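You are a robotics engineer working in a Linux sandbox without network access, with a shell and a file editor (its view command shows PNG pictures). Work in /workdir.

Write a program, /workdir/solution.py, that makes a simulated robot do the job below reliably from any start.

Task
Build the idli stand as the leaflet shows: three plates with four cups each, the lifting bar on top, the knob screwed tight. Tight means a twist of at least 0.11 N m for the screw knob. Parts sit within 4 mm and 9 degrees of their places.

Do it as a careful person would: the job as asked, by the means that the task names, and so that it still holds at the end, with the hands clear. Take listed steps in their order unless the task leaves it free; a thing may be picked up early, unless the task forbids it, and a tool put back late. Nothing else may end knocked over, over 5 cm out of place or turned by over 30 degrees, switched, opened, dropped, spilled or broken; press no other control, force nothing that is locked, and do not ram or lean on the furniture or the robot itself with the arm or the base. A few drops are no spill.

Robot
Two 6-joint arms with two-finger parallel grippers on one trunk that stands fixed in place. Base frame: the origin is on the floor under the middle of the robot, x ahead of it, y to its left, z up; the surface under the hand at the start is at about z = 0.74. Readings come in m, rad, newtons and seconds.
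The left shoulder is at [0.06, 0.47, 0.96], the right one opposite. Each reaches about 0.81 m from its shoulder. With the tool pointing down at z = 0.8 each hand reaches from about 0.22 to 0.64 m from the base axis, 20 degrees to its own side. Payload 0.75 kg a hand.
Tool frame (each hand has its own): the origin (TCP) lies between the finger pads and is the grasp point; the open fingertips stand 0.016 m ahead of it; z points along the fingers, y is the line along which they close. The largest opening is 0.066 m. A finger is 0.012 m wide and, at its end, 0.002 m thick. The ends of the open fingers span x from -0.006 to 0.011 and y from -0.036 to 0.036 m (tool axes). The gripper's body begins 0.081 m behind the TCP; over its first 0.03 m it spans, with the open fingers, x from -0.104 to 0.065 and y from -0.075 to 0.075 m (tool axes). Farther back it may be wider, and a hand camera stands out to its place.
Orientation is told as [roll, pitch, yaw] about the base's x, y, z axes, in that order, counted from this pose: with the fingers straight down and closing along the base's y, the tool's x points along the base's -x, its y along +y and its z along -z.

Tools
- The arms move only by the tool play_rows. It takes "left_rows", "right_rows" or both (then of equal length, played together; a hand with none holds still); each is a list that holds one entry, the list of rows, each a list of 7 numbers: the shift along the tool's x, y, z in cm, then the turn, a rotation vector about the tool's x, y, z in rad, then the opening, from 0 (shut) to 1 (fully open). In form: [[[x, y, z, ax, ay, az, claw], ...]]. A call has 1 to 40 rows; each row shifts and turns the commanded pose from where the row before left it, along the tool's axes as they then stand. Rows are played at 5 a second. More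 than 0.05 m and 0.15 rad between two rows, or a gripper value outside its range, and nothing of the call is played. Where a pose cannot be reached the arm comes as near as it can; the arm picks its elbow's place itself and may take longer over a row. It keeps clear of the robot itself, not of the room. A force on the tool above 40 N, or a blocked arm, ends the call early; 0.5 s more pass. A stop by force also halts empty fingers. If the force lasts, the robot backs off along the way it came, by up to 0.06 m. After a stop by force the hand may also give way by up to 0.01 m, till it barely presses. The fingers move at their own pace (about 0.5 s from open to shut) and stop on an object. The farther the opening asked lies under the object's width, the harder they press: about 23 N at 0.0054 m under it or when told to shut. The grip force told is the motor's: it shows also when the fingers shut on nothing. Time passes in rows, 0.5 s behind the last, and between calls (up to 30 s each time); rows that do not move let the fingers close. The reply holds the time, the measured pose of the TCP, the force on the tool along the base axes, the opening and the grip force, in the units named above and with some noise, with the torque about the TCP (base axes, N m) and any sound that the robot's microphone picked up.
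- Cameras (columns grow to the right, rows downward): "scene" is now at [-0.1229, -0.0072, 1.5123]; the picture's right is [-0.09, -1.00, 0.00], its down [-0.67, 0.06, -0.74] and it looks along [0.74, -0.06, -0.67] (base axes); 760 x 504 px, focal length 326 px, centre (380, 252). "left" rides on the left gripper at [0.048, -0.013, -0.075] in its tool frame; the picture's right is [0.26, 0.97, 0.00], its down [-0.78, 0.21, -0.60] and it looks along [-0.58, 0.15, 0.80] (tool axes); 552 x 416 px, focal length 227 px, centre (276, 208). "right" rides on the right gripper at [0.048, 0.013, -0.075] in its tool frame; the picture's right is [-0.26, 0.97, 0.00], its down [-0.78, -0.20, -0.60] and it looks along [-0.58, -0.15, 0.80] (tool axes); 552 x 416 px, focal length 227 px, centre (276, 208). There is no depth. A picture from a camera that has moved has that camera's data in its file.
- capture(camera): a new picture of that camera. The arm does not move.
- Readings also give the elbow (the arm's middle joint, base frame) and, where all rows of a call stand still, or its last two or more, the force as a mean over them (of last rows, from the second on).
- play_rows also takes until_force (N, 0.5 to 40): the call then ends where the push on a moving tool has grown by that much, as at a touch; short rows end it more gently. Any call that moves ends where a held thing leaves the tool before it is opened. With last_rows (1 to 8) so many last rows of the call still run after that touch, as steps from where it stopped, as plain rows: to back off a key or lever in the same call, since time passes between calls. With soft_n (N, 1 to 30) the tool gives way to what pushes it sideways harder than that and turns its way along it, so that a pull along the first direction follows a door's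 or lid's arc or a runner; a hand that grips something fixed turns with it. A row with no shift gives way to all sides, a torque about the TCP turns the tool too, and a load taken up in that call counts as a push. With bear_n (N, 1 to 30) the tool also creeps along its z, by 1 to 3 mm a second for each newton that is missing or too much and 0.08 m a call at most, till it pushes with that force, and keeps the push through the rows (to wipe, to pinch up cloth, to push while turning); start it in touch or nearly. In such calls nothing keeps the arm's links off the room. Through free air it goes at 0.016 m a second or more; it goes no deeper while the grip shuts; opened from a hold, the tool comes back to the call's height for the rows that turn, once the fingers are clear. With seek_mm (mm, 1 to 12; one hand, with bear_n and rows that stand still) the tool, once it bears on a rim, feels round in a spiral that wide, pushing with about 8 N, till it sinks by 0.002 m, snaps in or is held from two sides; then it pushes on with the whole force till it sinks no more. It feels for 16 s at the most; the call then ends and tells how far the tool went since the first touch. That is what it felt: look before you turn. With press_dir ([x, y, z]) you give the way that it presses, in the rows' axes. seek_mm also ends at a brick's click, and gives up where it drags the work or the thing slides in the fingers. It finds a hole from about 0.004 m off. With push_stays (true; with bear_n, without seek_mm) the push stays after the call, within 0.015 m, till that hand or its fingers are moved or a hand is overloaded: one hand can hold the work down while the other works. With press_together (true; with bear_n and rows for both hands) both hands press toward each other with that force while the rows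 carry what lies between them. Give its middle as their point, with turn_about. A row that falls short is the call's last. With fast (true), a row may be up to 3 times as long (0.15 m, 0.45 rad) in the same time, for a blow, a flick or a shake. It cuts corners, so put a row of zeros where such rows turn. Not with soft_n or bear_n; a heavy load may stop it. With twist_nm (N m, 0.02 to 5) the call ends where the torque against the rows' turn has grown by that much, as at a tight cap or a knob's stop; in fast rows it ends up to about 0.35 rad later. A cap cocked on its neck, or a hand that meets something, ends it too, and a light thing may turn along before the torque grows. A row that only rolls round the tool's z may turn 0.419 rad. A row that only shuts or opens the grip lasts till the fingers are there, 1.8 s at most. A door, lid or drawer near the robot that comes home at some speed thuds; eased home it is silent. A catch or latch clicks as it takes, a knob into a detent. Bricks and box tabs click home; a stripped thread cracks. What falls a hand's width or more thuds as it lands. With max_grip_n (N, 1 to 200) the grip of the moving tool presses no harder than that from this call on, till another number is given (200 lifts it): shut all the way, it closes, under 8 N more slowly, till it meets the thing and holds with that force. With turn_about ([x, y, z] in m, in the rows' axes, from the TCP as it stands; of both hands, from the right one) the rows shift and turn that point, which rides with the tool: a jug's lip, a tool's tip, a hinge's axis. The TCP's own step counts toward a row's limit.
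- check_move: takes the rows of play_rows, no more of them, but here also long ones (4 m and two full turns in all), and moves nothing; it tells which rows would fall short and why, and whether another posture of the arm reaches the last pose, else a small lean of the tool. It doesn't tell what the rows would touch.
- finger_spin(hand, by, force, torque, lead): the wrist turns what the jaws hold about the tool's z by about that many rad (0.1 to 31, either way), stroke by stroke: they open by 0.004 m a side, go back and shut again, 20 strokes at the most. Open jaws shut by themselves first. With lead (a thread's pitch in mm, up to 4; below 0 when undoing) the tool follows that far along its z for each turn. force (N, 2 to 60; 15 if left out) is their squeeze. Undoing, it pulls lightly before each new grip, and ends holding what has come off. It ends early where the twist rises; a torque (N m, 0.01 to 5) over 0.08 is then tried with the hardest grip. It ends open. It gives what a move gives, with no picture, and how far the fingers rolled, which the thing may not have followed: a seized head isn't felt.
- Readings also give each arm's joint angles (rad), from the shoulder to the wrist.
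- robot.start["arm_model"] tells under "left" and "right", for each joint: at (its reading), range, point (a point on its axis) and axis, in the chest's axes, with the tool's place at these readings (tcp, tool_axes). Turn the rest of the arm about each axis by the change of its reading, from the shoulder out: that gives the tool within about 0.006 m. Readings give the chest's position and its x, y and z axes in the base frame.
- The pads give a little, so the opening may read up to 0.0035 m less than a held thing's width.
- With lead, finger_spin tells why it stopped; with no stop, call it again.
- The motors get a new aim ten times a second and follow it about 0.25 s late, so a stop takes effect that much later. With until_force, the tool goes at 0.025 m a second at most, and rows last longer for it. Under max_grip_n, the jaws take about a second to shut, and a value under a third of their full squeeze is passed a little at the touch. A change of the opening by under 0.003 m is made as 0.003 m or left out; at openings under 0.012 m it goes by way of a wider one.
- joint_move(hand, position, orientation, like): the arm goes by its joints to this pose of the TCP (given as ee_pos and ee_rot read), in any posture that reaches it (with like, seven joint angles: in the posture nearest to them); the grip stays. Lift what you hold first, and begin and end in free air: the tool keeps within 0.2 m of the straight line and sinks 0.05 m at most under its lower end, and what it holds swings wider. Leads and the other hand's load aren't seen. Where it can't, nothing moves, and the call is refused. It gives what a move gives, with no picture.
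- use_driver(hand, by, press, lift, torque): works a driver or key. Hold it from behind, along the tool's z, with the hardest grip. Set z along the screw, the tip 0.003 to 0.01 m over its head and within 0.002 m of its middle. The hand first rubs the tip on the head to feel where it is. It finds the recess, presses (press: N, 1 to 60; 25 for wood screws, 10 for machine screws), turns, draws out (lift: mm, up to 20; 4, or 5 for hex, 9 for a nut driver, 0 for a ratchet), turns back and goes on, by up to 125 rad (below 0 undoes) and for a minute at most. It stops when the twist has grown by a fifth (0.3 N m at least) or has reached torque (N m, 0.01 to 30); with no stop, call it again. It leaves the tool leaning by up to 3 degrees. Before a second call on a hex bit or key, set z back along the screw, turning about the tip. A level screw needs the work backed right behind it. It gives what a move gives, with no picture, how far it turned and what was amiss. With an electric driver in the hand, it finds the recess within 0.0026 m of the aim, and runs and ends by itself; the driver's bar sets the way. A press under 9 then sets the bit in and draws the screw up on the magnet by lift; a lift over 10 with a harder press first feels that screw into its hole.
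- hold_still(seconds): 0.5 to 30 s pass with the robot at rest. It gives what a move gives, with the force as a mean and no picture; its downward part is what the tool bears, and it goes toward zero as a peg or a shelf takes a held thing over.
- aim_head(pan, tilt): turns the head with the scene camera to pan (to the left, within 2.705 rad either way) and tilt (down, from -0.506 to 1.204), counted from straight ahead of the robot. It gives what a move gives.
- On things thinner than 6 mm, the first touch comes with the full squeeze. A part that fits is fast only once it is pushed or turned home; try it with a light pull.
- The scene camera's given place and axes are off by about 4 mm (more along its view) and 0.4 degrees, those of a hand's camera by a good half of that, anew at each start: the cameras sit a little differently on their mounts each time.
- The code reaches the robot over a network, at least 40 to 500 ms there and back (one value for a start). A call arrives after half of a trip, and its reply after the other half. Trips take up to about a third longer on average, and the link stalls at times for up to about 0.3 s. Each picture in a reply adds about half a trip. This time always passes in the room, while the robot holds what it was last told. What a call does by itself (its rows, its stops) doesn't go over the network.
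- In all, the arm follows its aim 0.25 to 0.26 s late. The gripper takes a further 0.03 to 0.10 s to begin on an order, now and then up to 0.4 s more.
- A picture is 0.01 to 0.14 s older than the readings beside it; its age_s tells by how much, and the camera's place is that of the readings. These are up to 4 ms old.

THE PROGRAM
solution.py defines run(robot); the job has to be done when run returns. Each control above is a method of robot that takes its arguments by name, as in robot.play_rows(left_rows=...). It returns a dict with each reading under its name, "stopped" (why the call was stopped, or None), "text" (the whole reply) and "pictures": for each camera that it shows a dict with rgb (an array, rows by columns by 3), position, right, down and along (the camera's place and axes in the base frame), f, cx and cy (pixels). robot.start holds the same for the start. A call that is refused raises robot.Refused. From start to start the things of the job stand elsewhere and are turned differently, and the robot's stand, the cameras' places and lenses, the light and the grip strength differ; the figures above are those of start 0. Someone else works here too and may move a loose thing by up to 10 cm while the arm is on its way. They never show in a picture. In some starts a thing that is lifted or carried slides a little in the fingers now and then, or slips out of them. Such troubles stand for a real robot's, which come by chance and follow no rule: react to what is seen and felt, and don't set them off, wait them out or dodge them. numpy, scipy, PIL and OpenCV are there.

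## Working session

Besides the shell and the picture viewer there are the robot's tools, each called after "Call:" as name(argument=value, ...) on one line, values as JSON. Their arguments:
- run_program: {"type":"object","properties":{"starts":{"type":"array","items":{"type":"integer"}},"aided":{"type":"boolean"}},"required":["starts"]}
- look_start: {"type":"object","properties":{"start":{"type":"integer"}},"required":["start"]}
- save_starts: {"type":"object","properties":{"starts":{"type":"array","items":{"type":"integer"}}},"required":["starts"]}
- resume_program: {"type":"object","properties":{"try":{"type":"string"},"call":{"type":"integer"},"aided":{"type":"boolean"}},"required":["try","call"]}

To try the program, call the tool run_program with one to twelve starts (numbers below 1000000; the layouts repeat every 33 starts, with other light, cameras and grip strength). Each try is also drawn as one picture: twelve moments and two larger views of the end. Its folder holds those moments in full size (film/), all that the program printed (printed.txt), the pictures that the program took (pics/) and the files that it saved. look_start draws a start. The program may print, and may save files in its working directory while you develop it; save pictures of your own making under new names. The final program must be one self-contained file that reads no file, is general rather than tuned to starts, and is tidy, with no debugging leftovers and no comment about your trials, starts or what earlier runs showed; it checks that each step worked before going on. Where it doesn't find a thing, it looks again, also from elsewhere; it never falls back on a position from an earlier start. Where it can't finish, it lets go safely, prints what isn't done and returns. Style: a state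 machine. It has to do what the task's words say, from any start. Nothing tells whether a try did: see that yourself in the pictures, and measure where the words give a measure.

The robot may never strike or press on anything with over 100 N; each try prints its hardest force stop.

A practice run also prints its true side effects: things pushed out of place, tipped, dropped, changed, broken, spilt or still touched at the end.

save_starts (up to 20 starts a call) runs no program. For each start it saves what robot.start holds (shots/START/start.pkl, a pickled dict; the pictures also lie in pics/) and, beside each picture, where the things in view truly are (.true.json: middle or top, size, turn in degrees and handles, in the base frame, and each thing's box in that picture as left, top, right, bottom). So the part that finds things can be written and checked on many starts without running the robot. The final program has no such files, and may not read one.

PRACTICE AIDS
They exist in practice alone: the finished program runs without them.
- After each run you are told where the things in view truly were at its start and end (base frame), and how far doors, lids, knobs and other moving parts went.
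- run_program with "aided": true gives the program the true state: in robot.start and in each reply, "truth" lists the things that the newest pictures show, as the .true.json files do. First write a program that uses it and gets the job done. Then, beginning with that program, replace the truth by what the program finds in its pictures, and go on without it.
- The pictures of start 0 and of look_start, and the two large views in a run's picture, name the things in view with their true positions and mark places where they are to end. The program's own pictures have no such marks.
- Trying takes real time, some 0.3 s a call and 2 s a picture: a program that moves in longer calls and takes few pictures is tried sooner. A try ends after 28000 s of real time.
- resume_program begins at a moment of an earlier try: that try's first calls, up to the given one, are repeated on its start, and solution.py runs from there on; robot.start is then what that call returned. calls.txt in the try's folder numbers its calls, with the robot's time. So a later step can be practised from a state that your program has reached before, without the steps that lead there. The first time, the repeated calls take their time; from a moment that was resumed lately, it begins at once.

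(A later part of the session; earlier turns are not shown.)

```bash
cd /workdir; ls -la . src dev tmp runs; wc -l src/*.py
```

```text
.:
total 44
drwxr-xr-x  9 agent agent 4096 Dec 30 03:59 .
drwxr-xr-x 22 root  root  4096 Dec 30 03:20 ..
drwxr-xr-x  3 agent agent 4096 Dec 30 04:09 dev
drwxr-xr-x  2 agent agent 4096 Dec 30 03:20 pics
drwxr-xr-x 25 agent agent 4096 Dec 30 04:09 runs
drwxr-xr-x 34 agent agent 4096 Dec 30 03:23 shots
-rw-r--r--  1 agent agent   77 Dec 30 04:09 solution.py
drwxr-xr-x  2 agent agent 4096 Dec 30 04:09 src
drwxr-xr-x  3 agent agent 4096 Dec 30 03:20 start0
drwxr-xr-x  3 agent agent 4096 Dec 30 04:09 tmp

dev:
total 48
drwxr-xr-x 3 agent agent 4096 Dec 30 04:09 .
drwxr-xr-x 9 agent agent 4096 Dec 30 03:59 ..
drwxr-xr-x 2 agent agent 4096 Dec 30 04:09 __pycache__
-rw-r--r-- 1 agent agent 2066 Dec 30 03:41 ex.py
-rw-r--r-- 1 agent agent 5317 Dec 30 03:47 fit0.py
-rw-r--r-- 1 agent agent 2123 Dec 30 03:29 kin.py
-rw-r--r-- 1 agent agent 1769 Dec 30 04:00 lib.py
-rw-r--r-- 1 agent agent  704 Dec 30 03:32 mont.py
-rw-r--r-- 1 agent agent  982 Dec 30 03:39 plot.py
-rw-r--r-- 1 agent agent 1503 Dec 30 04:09 rec.py
-rw-r--r-- 1 agent agent  896 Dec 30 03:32 zoom.py

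runs:
total 100
drwxr-xr-x 25 agent agent 4096 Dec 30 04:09 .
drwxr-xr-x  9 agent agent 4096 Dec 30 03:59 ..
drwxr-xr-x  3 agent agent 4096 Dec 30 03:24 003_start11
drwxr-xr-x  4 agent agent 4096 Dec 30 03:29 004_start11
drwxr-xr-x  4 agent agent 4096 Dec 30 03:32 005_start0
drwxr-xr-x  4 agent agent 4096 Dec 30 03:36 006_start0
drwxr-xr-x  4 agent agent 4096 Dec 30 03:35 006_start1
drwxr-xr-x  4 agent agent 4096 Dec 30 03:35 006_start10
drwxr-xr-x  4 agent agent 4096 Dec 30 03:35 006_start11
drwxr-xr-x  4 agent agent 4096 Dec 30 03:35 006_start2
drwxr-xr-x  4 agent agent 4096 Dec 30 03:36 006_start3
drwxr-xr-x  4 agent agent 4096 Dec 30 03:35 006_start4
drwxr-xr-x  4 agent agent 4096 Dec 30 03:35 006_start5
drwxr-xr-x  4 agent agent 4096 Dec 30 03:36 006_start6
drwxr-xr-x  4 agent agent 4096 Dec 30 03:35 006_start7
drwxr-xr-x  4 agent agent 4096 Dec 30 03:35 006_start8
drwxr-xr-x  4 agent agent 4096 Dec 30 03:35 006_start9
drwxr-xr-x  4 agent agent 4096 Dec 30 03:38 007_start19
drwxr-xr-x  4 agent agent 4096 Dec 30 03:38 007_start2
drwxr-xr-x  4 agent agent 4096 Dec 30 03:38 007_start7
drwxr-xr-x  4 agent agent 4096 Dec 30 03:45 008_start12
drwxr-xr-x  4 agent agent 4096 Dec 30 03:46 008_start23
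drwxr-xr-x  4 agent agent 4096 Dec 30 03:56 009_start4
drwxr-xr-x  4 agent agent 4096 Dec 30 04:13 010_start1
drwxr-xr-x  4 agent agent 4096 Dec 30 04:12 010_start9

src:
total 68
drwxr-xr-x 2 agent agent  4096 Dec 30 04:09 .
drwxr-xr-x 9 agent agent  4096 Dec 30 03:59 ..
-rw-r--r-- 1 agent agent  6069 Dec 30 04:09 a_base.py
-rw-r--r-- 1 agent agent  7126 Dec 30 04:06 b_shapes.py
-rw-r--r-- 1 agent agent 10180 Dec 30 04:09 c_vision.py
-rw-r--r-- 1 agent agent  6588 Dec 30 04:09 d_estimate.py
-rw-r--r-- 1 agent agent  5010 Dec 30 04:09 e_room.py
-rw-r--r-- 1 agent agent 14065 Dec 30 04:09 f_arm.py

tmp:
total 13916
drwxr-xr-x 3 agent agent    4096 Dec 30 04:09 .
drwxr-xr-x 9 agent agent    4096 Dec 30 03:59 ..
drwxr-xr-x 2 agent agent    4096 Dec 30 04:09 __pycache__
-rw-r--r-- 1 agent agent 2161460 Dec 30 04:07 a.png
-rw-r--r-- 1 agent agent  559458 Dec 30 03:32 b.png
-rw-r--r-- 1 agent agent     829 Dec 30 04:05 body.py
-rw-r--r-- 1 agent agent 1085274 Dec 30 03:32 c.png
-rw-r--r-- 1 agent agent    3687 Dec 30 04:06 cal.py
-rw-r--r-- 1 agent agent   49041 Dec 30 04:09 core.py
-rw-r--r-- 1 agent agent    1645 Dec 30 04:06 det.py
-rw-r--r-- 1 agent agent     665 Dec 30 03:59 dims.py
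-rw-r--r-- 1 agent agent     959 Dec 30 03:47 e1.py
-rw-r--r-- 1 agent agent    1733 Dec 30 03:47 e2.py
-rw-r--r-- 1 agent agent  108055 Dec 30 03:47 err.pkl
-rw-r--r-- 1 agent agent    2042 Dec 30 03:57 fing.py
-rw-r--r-- 1 agent agent    1677 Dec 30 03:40 g1.py
-rw-r--r-- 1 agent agent    1800 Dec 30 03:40 g2.py
-rw-r--r-- 1 agent agent     658 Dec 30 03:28 kin0.py
-rw-r--r-- 1 agent agent 1752439 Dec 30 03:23 l.png
-rw-r--r-- 1 agent agent 2142944 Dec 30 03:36 m0.png
-rw-r--r-- 1 agent agent 3569991 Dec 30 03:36 m1.png
-rw-r--r-- 1 agent agent    2781 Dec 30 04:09 meas.py
-rw-r--r-- 1 agent agent   14702 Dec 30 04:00 poses12.pkl
-rw-r--r-- 1 agent agent   14702 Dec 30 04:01 poses23.pkl
-rw-r--r-- 1 agent agent    3890 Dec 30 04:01 prof.py
-rw-r--r-- 1 agent agent 2577225 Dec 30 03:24 r.png
-rw-r--r-- 1 agent agent    1254 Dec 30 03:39 servo.py
-rw-r--r-- 1 agent agent     877 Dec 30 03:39 servo2.py
-rw-r--r-- 1 agent agent  109684 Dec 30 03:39 servoD.pkl
-rw-r--r-- 1 agent agent     895 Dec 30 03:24 stat.py
-rw-r--r-- 1 agent agent     867 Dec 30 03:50 stat2.py
-rw-r--r-- 1 agent agent     894 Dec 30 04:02 tri.py
-rw-r--r-- 1 agent agent    3037 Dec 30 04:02 tri2.py
  182 src/a_base.py
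  126 src/b_shapes.py
  169 src/c_vision.py
  161 src/d_estimate.py
   93 src/e_room.py
  253 src/f_arm.py
  984 total
```

```bash
cd /workdir; cat src/a_base.py src/b_shapes.py
```

```text
"""Builds the idli stand: three plates with four cups each, the lifting bar and the knob.

The parts are found by fitting their outlines to the pictures.  The same fits calibrate the arms, whose
readings are some degrees off.  A state machine (Job) takes the leaflet's steps in order and looks at the
result of each before it goes on.
"""
import cv2
import numpy as np
from scipy.spatial.transform import Rotation

MM = 1e-3
DEG = np.pi / 180
UP = np.array([0., 0., 1.])
TABLE = 0.74
MAT = TABLE + 9 * MM


# ---------------------------------------------------------------- geometry

def unit(v):
    return v / np.maximum(np.linalg.norm(v, axis=-1, keepdims=True), 1e-12)


def wrap(angle, period=2 * np.pi):
    return (angle + period / 2) % period - period / 2


def toward(heading):
    return np.array([np.cos(heading), np.sin(heading), 0.])


def bearing(v):
    return np.arctan2(v[1], v[0])


def skew(v):
    return np.array([[0, -v[2], v[1]], [v[2], 0, -v[0]], [-v[1], v[0], 0]])


def turn(vector):
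    return cv2.Rodrigues(np.array(vector, float))[0]


def turn_vector(R):
    return Rotation.from_matrix(R).as_rotvec()


def ry(angle):
    c, s = np.cos(angle), np.sin(angle)
    return np.array([[c, 0, s], [0, 1, 0], [-s, 0, c]])


def rz(angle):
    c, s = np.cos(angle), np.sin(angle)
    return np.array([[c, -s, 0], [s, c, 0], [0, 0, 1]])


class Pose:
    """A place p with axes R."""

    def __init__(self, p=(0, 0, 0), R=np.eye(3)):
        self.p, self.R = np.array(p, float), R

    def __matmul__(self, other):
        return Pose(self.p + self.R @ other.p, self.R @ other.R)

    def __add__(self, shift):
        return Pose(self.p + shift, self.R)

    def __sub__(self, other):
        """The shift and the turn (six numbers, outer axes) that lead from other to this pose."""
        return np.r_[self.p - other.p, turn_vector(self.R @ other.R.T)]

    def moved(self, twist):
        return Pose(self.p + twist[:3], turn(twist[3:]) @ self.R)

    def inverse(self):
        return Pose(-self.p @ self.R, self.R.T)

    def outer(self, points):
        return self.p + np.asarray(points) @ self.R.T

    def inner(self, points):
        return (points - self.p) @ self.R

    @property
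    def axis(self):
        return self.R[:, 2]

    @property
    def yaw(self):
        return bearing(self.R[:, 0])

    @property
    def tilt(self):
        return np.arccos(np.clip(self.R[2, 2], -1, 1))


def carried(origin, point):
    """Matrix that restates a twist about origin as a twist about point."""
    matrix = np.eye(6)
    matrix[:3, 3:] = -skew(point - origin)
    return matrix


def both(R):
    return np.kron(np.eye(2), R)


# ---------------------------------------------------------------- kinematics

DOWN = np.diag([-1., 1., -1.])
UPPER_ARM, FOREARM, HAND = np.array([0.05955, 0, 0.3]), 0.3, 0.2


def tool_axes(heading, lean):
    """Axes of a tool that closes level and whose fingers lean from straight down toward a heading."""
    return rz(heading) @ ry(-lean) @ DOWN


class Chain:
    """The joints of one arm."""

    def __init__(self, side):
        self.sign = 1 if side == 'right' else -1
        self.shoulder = np.array([0.06, -0.47 * self.sign, 0.96])

    def links(self, q):
        """The tool's pose, a point on each joint's axis, and those axes."""
        s = self.sign
        upper = rz(s * q[0]) @ ry(q[1])
        lower = upper @ ry(q[2])
        rolled = lower @ rz(s * q[3])
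        tool = rolled @ ry(q[4]) @ rz(s * q[5])
        elbow = self.shoulder + upper @ UPPER_ARM
        wrist = elbow + FOREARM * lower[:, 2]
        points = np.array([self.shoulder, self.shoulder, elbow, wrist, wrist, wrist])
        axes = np.array([s * UP, upper[:, 1], upper[:, 1], s * lower[:, 2], rolled[:, 1], s * tool[:, 2]])
        return Pose(wrist + HAND * tool[:, 2], tool), points, axes

    def pose(self, q):
        return self.links(q)[0]

    def jacobian(self, q):
        tool, points, axes = self.links(q)
        return np.r_[np.cross(axes, tool.p - points).T, axes.T]

    def torques(self, q, load):
        """The torques that the links' weight and a load (kg) in the hand put on the joints."""
        tool, points, axes = self.links(q)
        centres = np.array([(points[0] + points[2]) / 2, (points[2] + points[3]) / 2,
                            points[3] + 0.09 * tool.axis, tool.p])
        borne = np.array([1.0, 0.9, 0.9, load]) * (np.array([1, 2, 5, 5]) >= np.arange(6)[:, None])
        moments = borne @ centres - borne.sum(1)[:, None] * points
        return 9.81 * (axes[:, 1] * moments[:, 0] - axes[:, 0] * moments[:, 1])

    def solve(self, pose):
        """The joint angles that give this pose with the elbow up and the wrist not flipped, or None."""
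        s, length = self.sign, np.linalg.norm(UPPER_ARM)
        w = pose.p - HAND * pose.axis - self.shoulder
        cosine = (w @ w - length ** 2 - FOREARM ** 2) / (2 * length * FOREARM)
        if abs(cosine) > 1:
            return None
        bend, crank = np.arccos(cosine), np.arctan2(UPPER_ARM[0], UPPER_ARM[2])
        shoulder = (np.arctan2(np.hypot(w[0], w[1]), w[2]) - crank
                    - np.arctan2(FOREARM * np.sin(bend), length + FOREARM * cosine))
        M = (rz(bearing(w)) @ ry(shoulder + bend + crank)).T @ pose.R
        return np.array([s * bearing(w), shoulder, bend + crank, s * np.arctan2(M[1, 2], M[0, 2]),
                         np.arccos(np.clip(M[2, 2], -1, 1)), s * np.arctan2(M[2, 1], -M[2, 0])])


# A finger as three convex pieces (mm, tool axes, y counted outward from the half opening).
FINGER = [MM * np.array(piece) for piece in (
    [[x, y, 16] for x in (-1.5, 7.5) for y in (0, 2)] + [[19.5, y, -37] for y in (3, 22)]
    + [[x, y, -61] for x in (-27, 19) for y in (7, 26)],
    [[17 + 10 * np.cos(a), y, -50.5 + 10 * np.sin(a)] for a in np.arange(8) * np.pi / 4 for y in (6, 26)],
    [[x, y, z] for x in (-27, 19) for y in (7, 26) for z in (-61, -81)])]


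def fingers(gap):
    return [(piece + [0, gap / 2, 0]) * [1, side, 1] for piece in FINGER for side in (1, -1)]


# ---------------------------------------------------------------- the parts' shapes

def cylinders(pose, solids):
    """Rows of middle, axis, radius and half height for solids given as x, y, radius, bottom, top."""
    middles = pose.outer(np.c_[solids[:, :2], solids[:, 3:].mean(1)])
    return np.c_[middles, np.tile(pose.axis, (len(solids), 1)), solids[:, 2], (solids[:, 4] - solids[:, 3]) / 2]


def split(points, solids):
    """Each point's height along each cylinder and its offset across it."""
    offsets = points[:, None] - solids[:, :3]
    heights = (offsets * solids[:, 3:6]).sum(2)
    return heights, offsets - heights[..., None] * solids[:, 3:6]


def hidden(points, eye, solids, skin):
    """Tells which points are hidden from the eye by cylinders made smaller by skin."""
    (h0, r0), (h1, r1) = split(points, solids), split(eye[None], solids)
    half, rise, run = solids[:, 7] - skin, h1 - h0 + 1e-12, r1 - r0
    a, b = (-half - h0) / rise, (half - h0) / rise
    enter, leave = np.maximum(np.minimum(a, b), 0), np.minimum(np.maximum(a, b), 1)
    nearest = np.clip(-(r0 * run).sum(2) / ((run * run).sum(2) + 1e-12), enter, leave)
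    inside = np.linalg.norm(r0 + nearest[..., None] * run, axis=2) < solids[:, 6] - skin
    return (inside & (enter < leave)).any(1)


def clearance(points, solids):
    """Each point's distance from the nearest cylinder, below zero inside."""
    heights, across = split(points, solids)
    a, b = np.linalg.norm(across, axis=2) - solids[:, 6], np.abs(heights) - solids[:, 7]
    return (np.hypot(np.maximum(a, 0), np.maximum(b, 0)) + np.minimum(np.maximum(a, b), 0)).min(1)


def ring(radius, z, count, weight=1., x=0., y=0.):
    """Rows of point, tangent and weight along a level circle (mm)."""
    a = (np.arange(count) + 0.5) * 2 * np.pi / count
    return np.c_[x + radius * np.cos(a), y + radius * np.sin(a), z + 0 * a, -np.sin(a), np.cos(a), 0 * a, weight + 0 * a]


def line(start, end, count, weight=1.):
    span = np.subtract(end, start)
    points = start + (np.arange(count)[:, None] + 0.5) / count * span
    return np.c_[points, np.tile([*unit(span), weight], (count, 1))]


def square(half, z, count, weight=1.):
    corners = [rz(k * np.pi / 2) @ [half, half, z] for k in range(5)]
    return np.concatenate([line(a, b, count, weight) for a, b in zip(corners, corners[1:])])


class Shape:
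    """A kind of part, in mm, with the origin under its middle.

    edges are fixed curves; cones (bottom radius, bottom, top radius, top, points, weight) and boxes (middle,
    half sizes, point spacing, weight of inner edges) add the edges that depend on the point of view; solids
    (x, y, radius, bottom, top) hide edges and have to be kept clear of; period is the turn after which the
    part looks the same, 0 for a round one; tilts (degrees) are the ways in which it may lie.
    """

    def __init__(self, name, period, mass, edges, solids, cones=(), boxes=(), tilts=(0,), dark=False):
        self.name, self.period, self.mass, self.tilts, self.dark = name, period, mass, tilts, dark
        self.edges, self.cones, self.boxes = np.concatenate(edges), cones, boxes
        self.solids = MM * np.array(solids, float)
        self.height = self.solids[:, 4].max()
        self.radius = (np.hypot(*self.solids[:, :2].T) + self.solids[:, 2]).max()

    def lowest(self, pose):
        solids = cylinders(pose, self.solids)
        return (solids[:, 2] - solids[:, 7] * abs(pose.axis[2]) - solids[:, 6] * np.sin(pose.tilt)).min()

    def resting(self, place, R):
        """The pose with these axes in which the part lies on a surface, its middle over place."""
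        pose = Pose(place - self.height / 2 * R[:, 2], R)
        return pose + (place[2] - self.lowest(pose)) * UP

    def attitudes(self, tilt):
        """Axes for all the ways in which the part may be turned at a tilt (degrees)."""
        turns = np.arange(0, self.period or 0.1, 11.25 * DEG) if tilt % 180 == 0 else np.arange(16) * np.pi / 8
        return [rz(angle) @ ry(tilt * DEG) for angle in turns]

    def flanks(self, eye):
        for r0, z0, r1, z1, count, weight in self.cones:
            level = r0 + (r1 - r0) * (eye[2] - z0) / (z1 - z0)
            if abs(level) < np.hypot(eye[0], eye[1]):
                for side in (1, -1):
                    out = toward(bearing(eye) + side * np.arccos(level / np.hypot(eye[0], eye[1])))
                    yield line(r0 * out + z0 * UP, r1 * out + z1 * UP, count, weight)

    def box_edges(self, eye):
        for middle, half, spacing, inner in self.boxes:
            for along in range(3):
                a, b, span = (along + 1) % 3, (along + 2) % 3, np.eye(3)[along] * (half[along] - 1)
                for i, j in ((1, 1), (1, -1), (-1, 1), (-1, -1)):
                    faces = int(i * (eye[a] - middle[a]) > half[a]) + int(j * (eye[b] - middle[b]) > half[b])
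                    count = int(2 * half[along] / spacing)
                    if faces and count:
                        centre = middle + i * half[a] * np.eye(3)[a] + j * half[b] * np.eye(3)[b]
                        yield line(centre - span, centre + span, count, 1. if faces == 1 else inner)

    def outline(self, pose, eye):
        """Points, tangents and weights of the edges that the part at this pose shows to the eye."""
        local = pose.inner(eye)
        rows = np.concatenate([self.edges, *self.flanks(local / MM), *self.box_edges(local / MM)])
        rows = rows[~hidden(MM * rows[:, :3], local, cylinders(Pose(), self.solids), 0.4 * MM)]
        return pose.outer(MM * rows[:, :3]), rows[:, 3:6] @ pose.R.T, rows[:, 6]


HOLES = [48 * toward(np.pi / 4 + k * np.pi / 2) for k in range(4)]

PLATE = Shape('plate', np.pi / 2, 0.2,
              [ring(76, 3, 72), square(5.3, 50, 2), ring(11, 50, 14, 0.5)]
              + [ring(20.5, 3, 24, 1, x, y) for x, y, _ in HOLES],
              [(0, 0, 76, 0, 3), (0, 0, 11, 2, 50)], cones=[(11, 5, 11, 48, 8, 1)])
CUP = Shape('cup', 0, 0.04, [ring(24.3, 32, 48), ring(24.5, 18, 36, 0.6), ring(16, 0, 20, 0.4)],
            [(0, 0, 24.5, 18, 32), (0, 0, 18, 8, 19), (0, 0, 16, 0, 9)],
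            cones=[(24.5, 18, 24.5, 32, 5, 1), (16, 0, 20, 18, 5, 0.7)], tilts=(0, 64, 180))
STAND = Shape('stand', np.pi / 2, 0.9, [ring(69.7, 4.3, 72), ring(12, 25, 16, 0.5), ring(13, 6, 16, 0.5)],
              [(0, 0, 69.7, 0, 4.3), (0, 0, 12, 4, 25), (0, 0, 5.2, 24, 182), (0, 0, 3, 181, 202)],
              cones=[(13, 7, 12, 24, 4, 0.7), (2.8, 189, 2.8, 199, 4, 1)], boxes=[((0, 0, 103.5), (4.9, 4.9, 78.5), 6, 0.6)])
BAR = Shape('bar', np.pi, 0.03, [ring(11, 14, 16, 0.5), ring(11, 0, 16, 0.5), square(5.3, 14, 3)],
            [(0, 0, 11, 0, 14)] + [(x, 0, 7.5, 2, 12) for x in (-42, -30, -18, 18, 30, 42)],
            boxes=[((x, 0, 7), (19.2, 8.5, 5), 4, 0.1) for x in (-30.2, 30.2)], dark=True)
KNOB = Shape('knob', 0, 0.02, [ring(13.5, 26, 28, 0.6), ring(16, 9, 28, 0.7), ring(8, 0, 14, 0.5)],
             [(0, 0, 16, 9, 22), (0, 0, 13.5, 21, 26), (0, 0, 8, 0, 10)],
             cones=[(16, 9, 16, 22, 4, 1), (16, 22, 13.5, 26, 2, 1), (8, 0, 8, 9, 3, 1)], tilts=(0, 90, 180), dark=True)
```

```bash
cd /workdir; cat src/c_vision.py src/d_estimate.py
```

```text
# ---------------------------------------------------------------- pictures

def sample(image, pixels):
    """Interpolated values of an image at an array (rows, columns, 2) of places, zero outside."""
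    pixels = np.clip(pixels, -9, 9999).astype(np.float32)
    return np.concatenate([cv2.remap(image, pixels[k:k + 30000], None, cv2.INTER_LINEAR)
                           for k in range(0, len(pixels), 30000)])


def picture_pose(picture):
    u, _, v = np.linalg.svd(np.array([picture['right'], picture['down'], picture['along']]).T)
    return Pose(picture['position'], u @ v)


class Fit:
    """A part's pose in one picture: how well it fits, and the equations rows @ twist = values that it gives."""

    def __init__(self, pose, quality=0., share=0., weight=0., rows=None, values=None):
        self.pose, self.quality, self.share, self.rows, self.values = pose, quality, share, rows, values
        self.evidence = quality * np.sqrt(weight)


class View:
    """A picture, with the best known pose of its camera."""

    def __init__(self, picture, camera):
        self.camera, self.pose = camera, camera.pose()
        self.focal, self.centre = picture['f'], np.array([picture['cx'], picture['cy']]) - 0.5
        image = np.asarray(picture['rgb'], np.float32)
        self.image = cv2.GaussianBlur(image * (180 / np.percentile(image, 80)), (0, 0), 0.7)
        self.free = np.ones(image.shape[:2], np.float32)
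        for piece in camera.blinds():
            pixels = cv2.convexHull(self.project(piece).astype(np.int32))
            cv2.fillConvexPoly(self.free, pixels, 0)
            cv2.polylines(self.free, [pixels], True, 0, 13)
        gx, gy = cv2.Sobel(self.image, -1, 1, 0) / 8, cv2.Sobel(self.image, -1, 0, 1) / 8
        tensor = cv2.GaussianBlur(np.dstack([(gx * gx).sum(2), (gy * gy).sum(2), (gx * gy).sum(2)]), (0, 0), 0.6)
        energy = tensor[..., 0] + tensor[..., 1]
        self.noise = np.sqrt(np.percentile(energy, 35))
        strength = self.free / (energy + (1.2 + 2 * self.noise) ** 2)
        directions = np.dstack([tensor[..., 0] - tensor[..., 1], 2 * tensor[..., 2]]) * strength[..., None]
        self.directions = {0: directions.astype(np.float32)}

    def project(self, points):
        local = self.pose.inner(points)
        return local[..., :2] / np.maximum(local[..., 2:], 0.004) * self.focal + self.centre

    def slopes(self, points, origin):
        """How the points' pixels move with a twist about origin: an array (point, 2, 6)."""
        local = self.pose.inner(points)
        depth = np.maximum(local[:, 2], 0.004)[:, None, None]
        shift = (self.pose.R.T[:2] - local[:, :2, None] / depth * self.pose.axis) * self.focal / depth
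        return np.concatenate([shift, np.cross((points - origin)[:, None], shift)], axis=2)

    def visible(self, shape, pose, solids):
        """Points, pixels, normals and weights of the part's edges in sight, and their share of all its edges."""
        points, tangents, weights = shape.outline(pose, self.pose.p)
        pixels = self.project(points)
        keep = (sample(self.free, pixels[None])[0] > 0.99) & (self.pose.inner(points)[:, 2] > 0.02)
        if keep.any() and len(solids):
            keep[keep] = ~hidden(points[keep], self.pose.p, solids, -0.5 * MM)
        along = unit(self.project(points + 1e-4 * tangents) - pixels)
        return points[keep], pixels[keep], along[keep, ::-1] * [1, -1], weights[keep], weights @ keep / weights.sum()

    def agreement(self, pixels, normals, weights, blur=0):
        """For each set of pixels: 1 where all lie on edges across their normals, 0 on none."""
        if blur not in self.directions:
            self.directions[blur] = cv2.GaussianBlur(self.directions[0], (0, 0), blur)
        doubled = np.c_[normals[:, 0] ** 2 - normals[:, 1] ** 2, 2 * normals[:, 0] * normals[:, 1]]
        return np.einsum('spk,pk->s', sample(self.directions[blur], pixels), doubled * weights[:, None]) / weights.sum()

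    def edges(self, pixels, normals, reach):
        """The offset of the likeliest edge along each normal, and how far to trust it."""
        steps = np.arange(-reach - 1, reach + 1.01, 0.5)
        path = pixels[:, None] + steps[:, None] * normals[:, None]
        profile = sample(self.image, path)
        slope = np.linalg.norm(profile[:, 2:] - profile[:, :-2], axis=2)
        peaks = (slope[:, 1:-1] > slope[:, :-2]) & (slope[:, 1:-1] >= slope[:, 2:])
        merit = peaks * np.minimum(slope[:, 1:-1], 25) * np.exp(-(steps[2:-2] / reach) ** 2)
        best, every = merit.argmax(1), np.arange(len(pixels))
        a, b, c = (slope[every, best + k] for k in range(3))
        offsets = steps[best + 2] + 0.25 * (a - c) / np.minimum(a - 2 * b + c, -1e-6)
        trust = np.clip((b - 1.5 * self.noise) / (2 + 3 * self.noise), 0, 1) * (merit.max(1) > 0)
        return np.clip(offsets, -reach, reach), trust * (sample(self.free, path).min(1) > 0.99)

    def refine(self, shape, pose, doubt, solids, reaches=(3, 2, 2, 1.5, 1.5)):
        """Draws the outline onto the picture's edges; doubt is the covariance of the pose that it starts from."""
        start, firmness = pose, np.linalg.inv(doubt)
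        for reach in reaches:
            points, pixels, normals, weights, share = self.visible(shape, pose, solids)
            if len(points) < 10:
                return Fit(pose)
            offsets, trust = self.edges(pixels, normals, reach)
            rows = np.einsum('pk,pkj->pj', normals, self.slopes(points, pose.p))
            span = np.linalg.norm(np.ptp(pixels, axis=0))
            trust *= weights * min(1, span / len(points), 60 / len(points)) / 0.45 ** 2
            pull, step = firmness @ (start - pose), np.zeros(6)
            for softness in (reach, 0.5 * reach, 0.35 * reach):
                w = trust / (1 + ((offsets - rows @ step) / softness) ** 2) ** 2
                information, drive = rows.T @ (w[:, None] * rows), rows.T @ (w * offsets)
                step = np.linalg.solve(information + firmness, drive + pull)
            pose = pose.moved(step)
        quality = self.agreement((pixels + self.slopes(points, pose.p) @ step)[None], normals, weights)[0]
        return Fit(pose, quality, share, weights.sum(), np.sqrt(w)[:, None] * rows, np.sqrt(w) * (offsets - rows @ step))

    def best_shift(self, pixels, normals, weights, slopes, doubt):
        """The change of some unknowns, drawn from doubt, that lays the pixels best onto edges."""
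        random, mean, spread = np.random.default_rng(0), np.zeros(len(doubt)), doubt
        for count in (1500, 400, 300, 300):
            tried = random.multivariate_normal(mean, spread, count, check_valid='ignore')
            moves = np.tensordot(tried, slopes, (1, 2))
            blur = 3 if moves.std(0).mean() > 4 else 1.5
            scores = self.agreement(pixels + moves, normals, weights, blur)
            best = tried[np.argsort(-scores)[:12]]
            near = best[np.argsort(np.abs(np.tensordot(best - best[0], slopes, (1, 2))).mean((1, 2)))[:8]]
            mean, spread = near[:4].mean(0), 1.5 * np.cov(near.T) + 0.005 * doubt
        return mean

    def locate(self, shape, pose, doubt, solids, enough=0.6):
        """The best fit of a part that is expected at pose."""
        fit = self.refine(shape, pose, doubt, solids)
        points, pixels, normals, weights, _ = self.visible(shape, pose, solids)
        if len(points) < 10:
            return fit
        slopes = self.slopes(points, pose.p)
        scatter = np.sqrt(np.einsum('pki,ij,pkj->p', slopes, doubt, slopes).mean())
        if fit.quality > enough and scatter < 5:
            return fit
        found = pose.moved(self.best_shift(pixels, normals, weights, slopes, doubt))
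        return max(fit, self.refine(shape, found, doubt, solids), key=lambda f: f.evidence)

    def colour(self, points):
        return sample(self.image, self.project(points)[None])[0]

    def has_tone(self, shape, pose):
        """Tells whether the picture is as black, or as pale, as the part is where it would cover it."""
        around = [0.4 * shape.radius * toward(k * np.pi / 2) for k in range(4)]
        points = np.concatenate([cylinders(pose, shape.solids)[:, :3], pose.outer(around) + shape.height / 2 * pose.axis])
        colour = np.median(self.colour(points if shape is not BAR else points[:-4]), axis=0)
        return colour.max() < 85 if shape.dark else colour.min() > 60 and np.ptp(colour) < 0.45 * colour.max()

    def scan(self, shape, poses, half, solids, count):
        """The likeliest places of a part within half (m) to each side of any of the poses, best first."""
        found = []
        for pose in poses:
            points, _, normals, weights, share = self.visible(shape, pose, solids[:0])
            if share < 0.2:
                continue
            some = slice(None, None, 1 + len(points) // 56)
            step = max(2 * MM, 1.2 * np.linalg.norm(pose.p - self.pose.p) / self.focal)
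            ticks = np.arange(-half, half + step, step)
            shifts = np.stack(np.meshgrid(ticks, ticks, [0]), -1).reshape(-1, 3)
            local = np.float32(self.pose.inner(points[some])) + np.float32(shifts @ self.pose.R)[:, None]
            pixels = local[..., :2] * (self.focal / np.maximum(local[..., 2:], 0.004)) + np.float32(self.centre)
            scores = self.agreement(pixels, normals[some], weights[some], 0.8)
            grid = scores.reshape(len(ticks), -1).astype(np.float32)
            peaks = np.flatnonzero((grid == cv2.dilate(grid, np.ones((7, 7)))) & (grid > 0.15))
            found += [(scores[k], pose + shifts[k]) for k in peaks[np.argsort(-scores[peaks])[:3]]]
        best = []
        for _, pose in sorted(found, key=lambda item: -item[0])[:30 * count]:
            middle = pose.outer(shape.height / 2 * UP)
            taken = len(solids) and clearance(middle[None], solids)[0] < 0.008
            twins = sum(np.linalg.norm(middle - other.outer(shape.height / 2 * UP)) < 0.02 for other in best)
            if not taken and twins < 3 and self.has_tone(shape, pose):
                best.append(pose)
            if len(best) == count:
                break
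        return best

# ---------------------------------------------------------------- what is known about the room and the arms

def spread(*sigmas):
    """Covariance of a pose from the standard deviations of x, y, z (mm) and of the turns about them (degrees)."""
    return np.diag((np.array(sigmas) * np.repeat([MM, DEG], 3)) ** 2)


class Estimate:
    """One Kalman filter over the arms' errors, the cameras' mounts and the parts' poses."""

    def __init__(self):
        self.covariance, self.members = np.zeros((0, 0)), []

    def enrol(self, member, doubt):
        member.span = slice(len(self.covariance), len(self.covariance) + len(doubt))
        self.covariance = np.pad(self.covariance, (0, len(doubt)))
        self.members.append(member)
        self.fade(member.span, 0, doubt)

    def fade(self, span, keep, added):
        self.covariance[span] *= keep
        self.covariance[:, span] *= keep
        self.covariance[span, span] += added

    def blank(self):
        return np.zeros((6, len(self.covariance)))

    def correct(self, rows, values, limit):
        """Takes in rows @ change = values (unit noise), unless that is more surprising than limit."""
        cross = self.covariance @ rows.T
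        inverse = np.linalg.inv(rows @ cross + np.eye(len(values)))
        if values @ inverse @ values > limit:
            return False
        change = cross @ inverse @ values
        self.covariance -= cross @ inverse @ cross.T
        self.covariance = (self.covariance + self.covariance.T) / 2
        for member in self.members:
            member.adjust(change[member.span])
        return True


class Wrist:
    """Where an arm's tool truly is, given its joint readings.

    The unknowns are the joints' zero errors, their bending under load, a shift of the whole arm, and a small
    rest that changes with the posture.
    """

    REST = spread(0.45, 0.45, 0.45, 0.15, 0.15, 0.15)

    def __init__(self, estimate, chain, q):
        self.estimate, self.chain, self.q, self.seen_at, self.load = estimate, chain, q, q, 0.
        self.errors = np.zeros(19)
        sigmas = np.r_[DEG * np.array([0.6, 0.5, 0.5, 2, 2, 4]), 0.001, 0.0015, 0.004, 0.004, [2.5 * MM] * 3]
        estimate.enrol(self, np.diag(np.r_[sigmas ** 2, np.diag(self.REST)]))

    def adjust(self, change):
        self.errors += change

    def slack(self, q):
        return self.errors[:6] + np.r_[0, self.errors[6:10], 0] * self.chain.torques(q, self.load)

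    def pose(self, q=None):
        q = self.q if q is None else q
        return (self.chain.pose(q + self.slack(q)) + self.errors[10:13]).moved(self.errors[13:])

    def reading(self, pose):
        """The joint readings at which the tool truly has this pose, or None."""
        q = self.chain.solve(pose.moved(-self.errors[13:]) + -self.errors[10:13])
        return None if q is None else q - self.slack(q - self.errors[:6])

    def slopes(self, point):
        jacobian, matrix = self.chain.jacobian(self.q + self.slack(self.q)), self.estimate.blank()
        bending = (jacobian * self.chain.torques(self.q, self.load))[:, 1:5]
        matrix[:, self.span] = carried(self.pose().p, point) @ np.c_[jacobian, bending, np.eye(6, 3), np.eye(6)]
        return matrix

    def age(self):
        """Lets the posture's own error fade by how far the arm has moved since its last picture."""
        keep = np.exp(-0.05 - np.linalg.norm(self.q - self.seen_at) / 0.6)
        self.errors[13:] *= keep
        self.estimate.fade(slice(self.span.stop - 6, self.span.stop), keep, (1 - keep ** 2) * self.REST)
        self.seen_at = self.q


class Body:
    """Something with an estimated pose, at rest in the room or riding on a wrist."""

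    def __init__(self, estimate, local, doubt, wrist=None):
        self.estimate, self.local, self.wrist = estimate, local, wrist
        estimate.enrol(self, doubt)

    def adjust(self, change):
        self.local = self.local.moved(change)

    def frame(self):
        return self.wrist.pose() if self.wrist else Pose()

    def pose(self):
        return self.frame() @ self.local

    def slopes(self, point):
        matrix = self.wrist.slopes(point) if self.wrist else self.estimate.blank()
        matrix[:, self.span] = carried(self.pose().p, point) @ both(self.frame().R)
        return matrix

    def reset(self, pose, doubt, wrist=None):
        """Forgets all about the body but that it is near this pose."""
        self.wrist = wrist
        self.local = self.frame().inverse() @ pose
        self.estimate.fade(self.span, 0, both(self.frame().R.T) @ doubt @ both(self.frame().R))

    def loosen(self, doubt):
        self.estimate.fade(self.span, 1, both(self.frame().R.T) @ doubt @ both(self.frame().R))


class Camera(Body):
    gap = None

    def blinds(self):
        """Convex pieces that stand in the camera's way."""
        return [self.frame().outer(piece) for piece in fingers(self.gap)] if self.wrist else []


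class Part(Body):
    def __init__(self, estimate, shape):
        super().__init__(estimate, Pose(), np.eye(6))
        self.shape, self.known, self.mounted = shape, False, False

    def middle(self):
        return self.pose().outer(self.shape.height / 2 * UP)

    def solids(self):
        return cylinders(self.pose(), self.shape.solids)

    def relative_slopes(self, camera):
        point = self.pose().p
        return self.slopes(point) - camera.slopes(point)

    def doubt(self, camera):
        """Covariance of the pose as this camera would see it."""
        slopes = self.relative_slopes(camera)
        return slopes @ self.estimate.covariance @ slopes.T

    def take_in(self, fit, view, limit):
        """Uses a fit to improve all estimates; refuses one that contradicts them."""
        pose = self.pose()
        found = self.nearest_twin(view.camera.pose() @ view.pose.inverse() @ fit.pose)
        u, strengths, v = np.linalg.svd(fit.rows, full_matrices=False)
        rows = strengths[:, None] * v
        soften = np.linalg.inv(np.linalg.cholesky(np.eye(6) + rows @ spread(*[0.15] * 6) @ rows.T))
        values = u.T @ fit.values + rows @ (found - pose)
        return self.estimate.correct(soften @ rows @ self.relative_slopes(view.camera), soften @ values, limit)

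    def nearest_twin(self, pose):
        """Of the poses in which the part looks the same as in this one, the nearest to its own."""
        M = pose.R.T @ self.pose().R
        angle, period = np.arctan2(M[1, 0] - M[0, 1], M[0, 0] + M[1, 1]), self.shape.period
        return Pose(pose.p, pose.R @ rz(np.round(angle / period) * period if period else angle))
```

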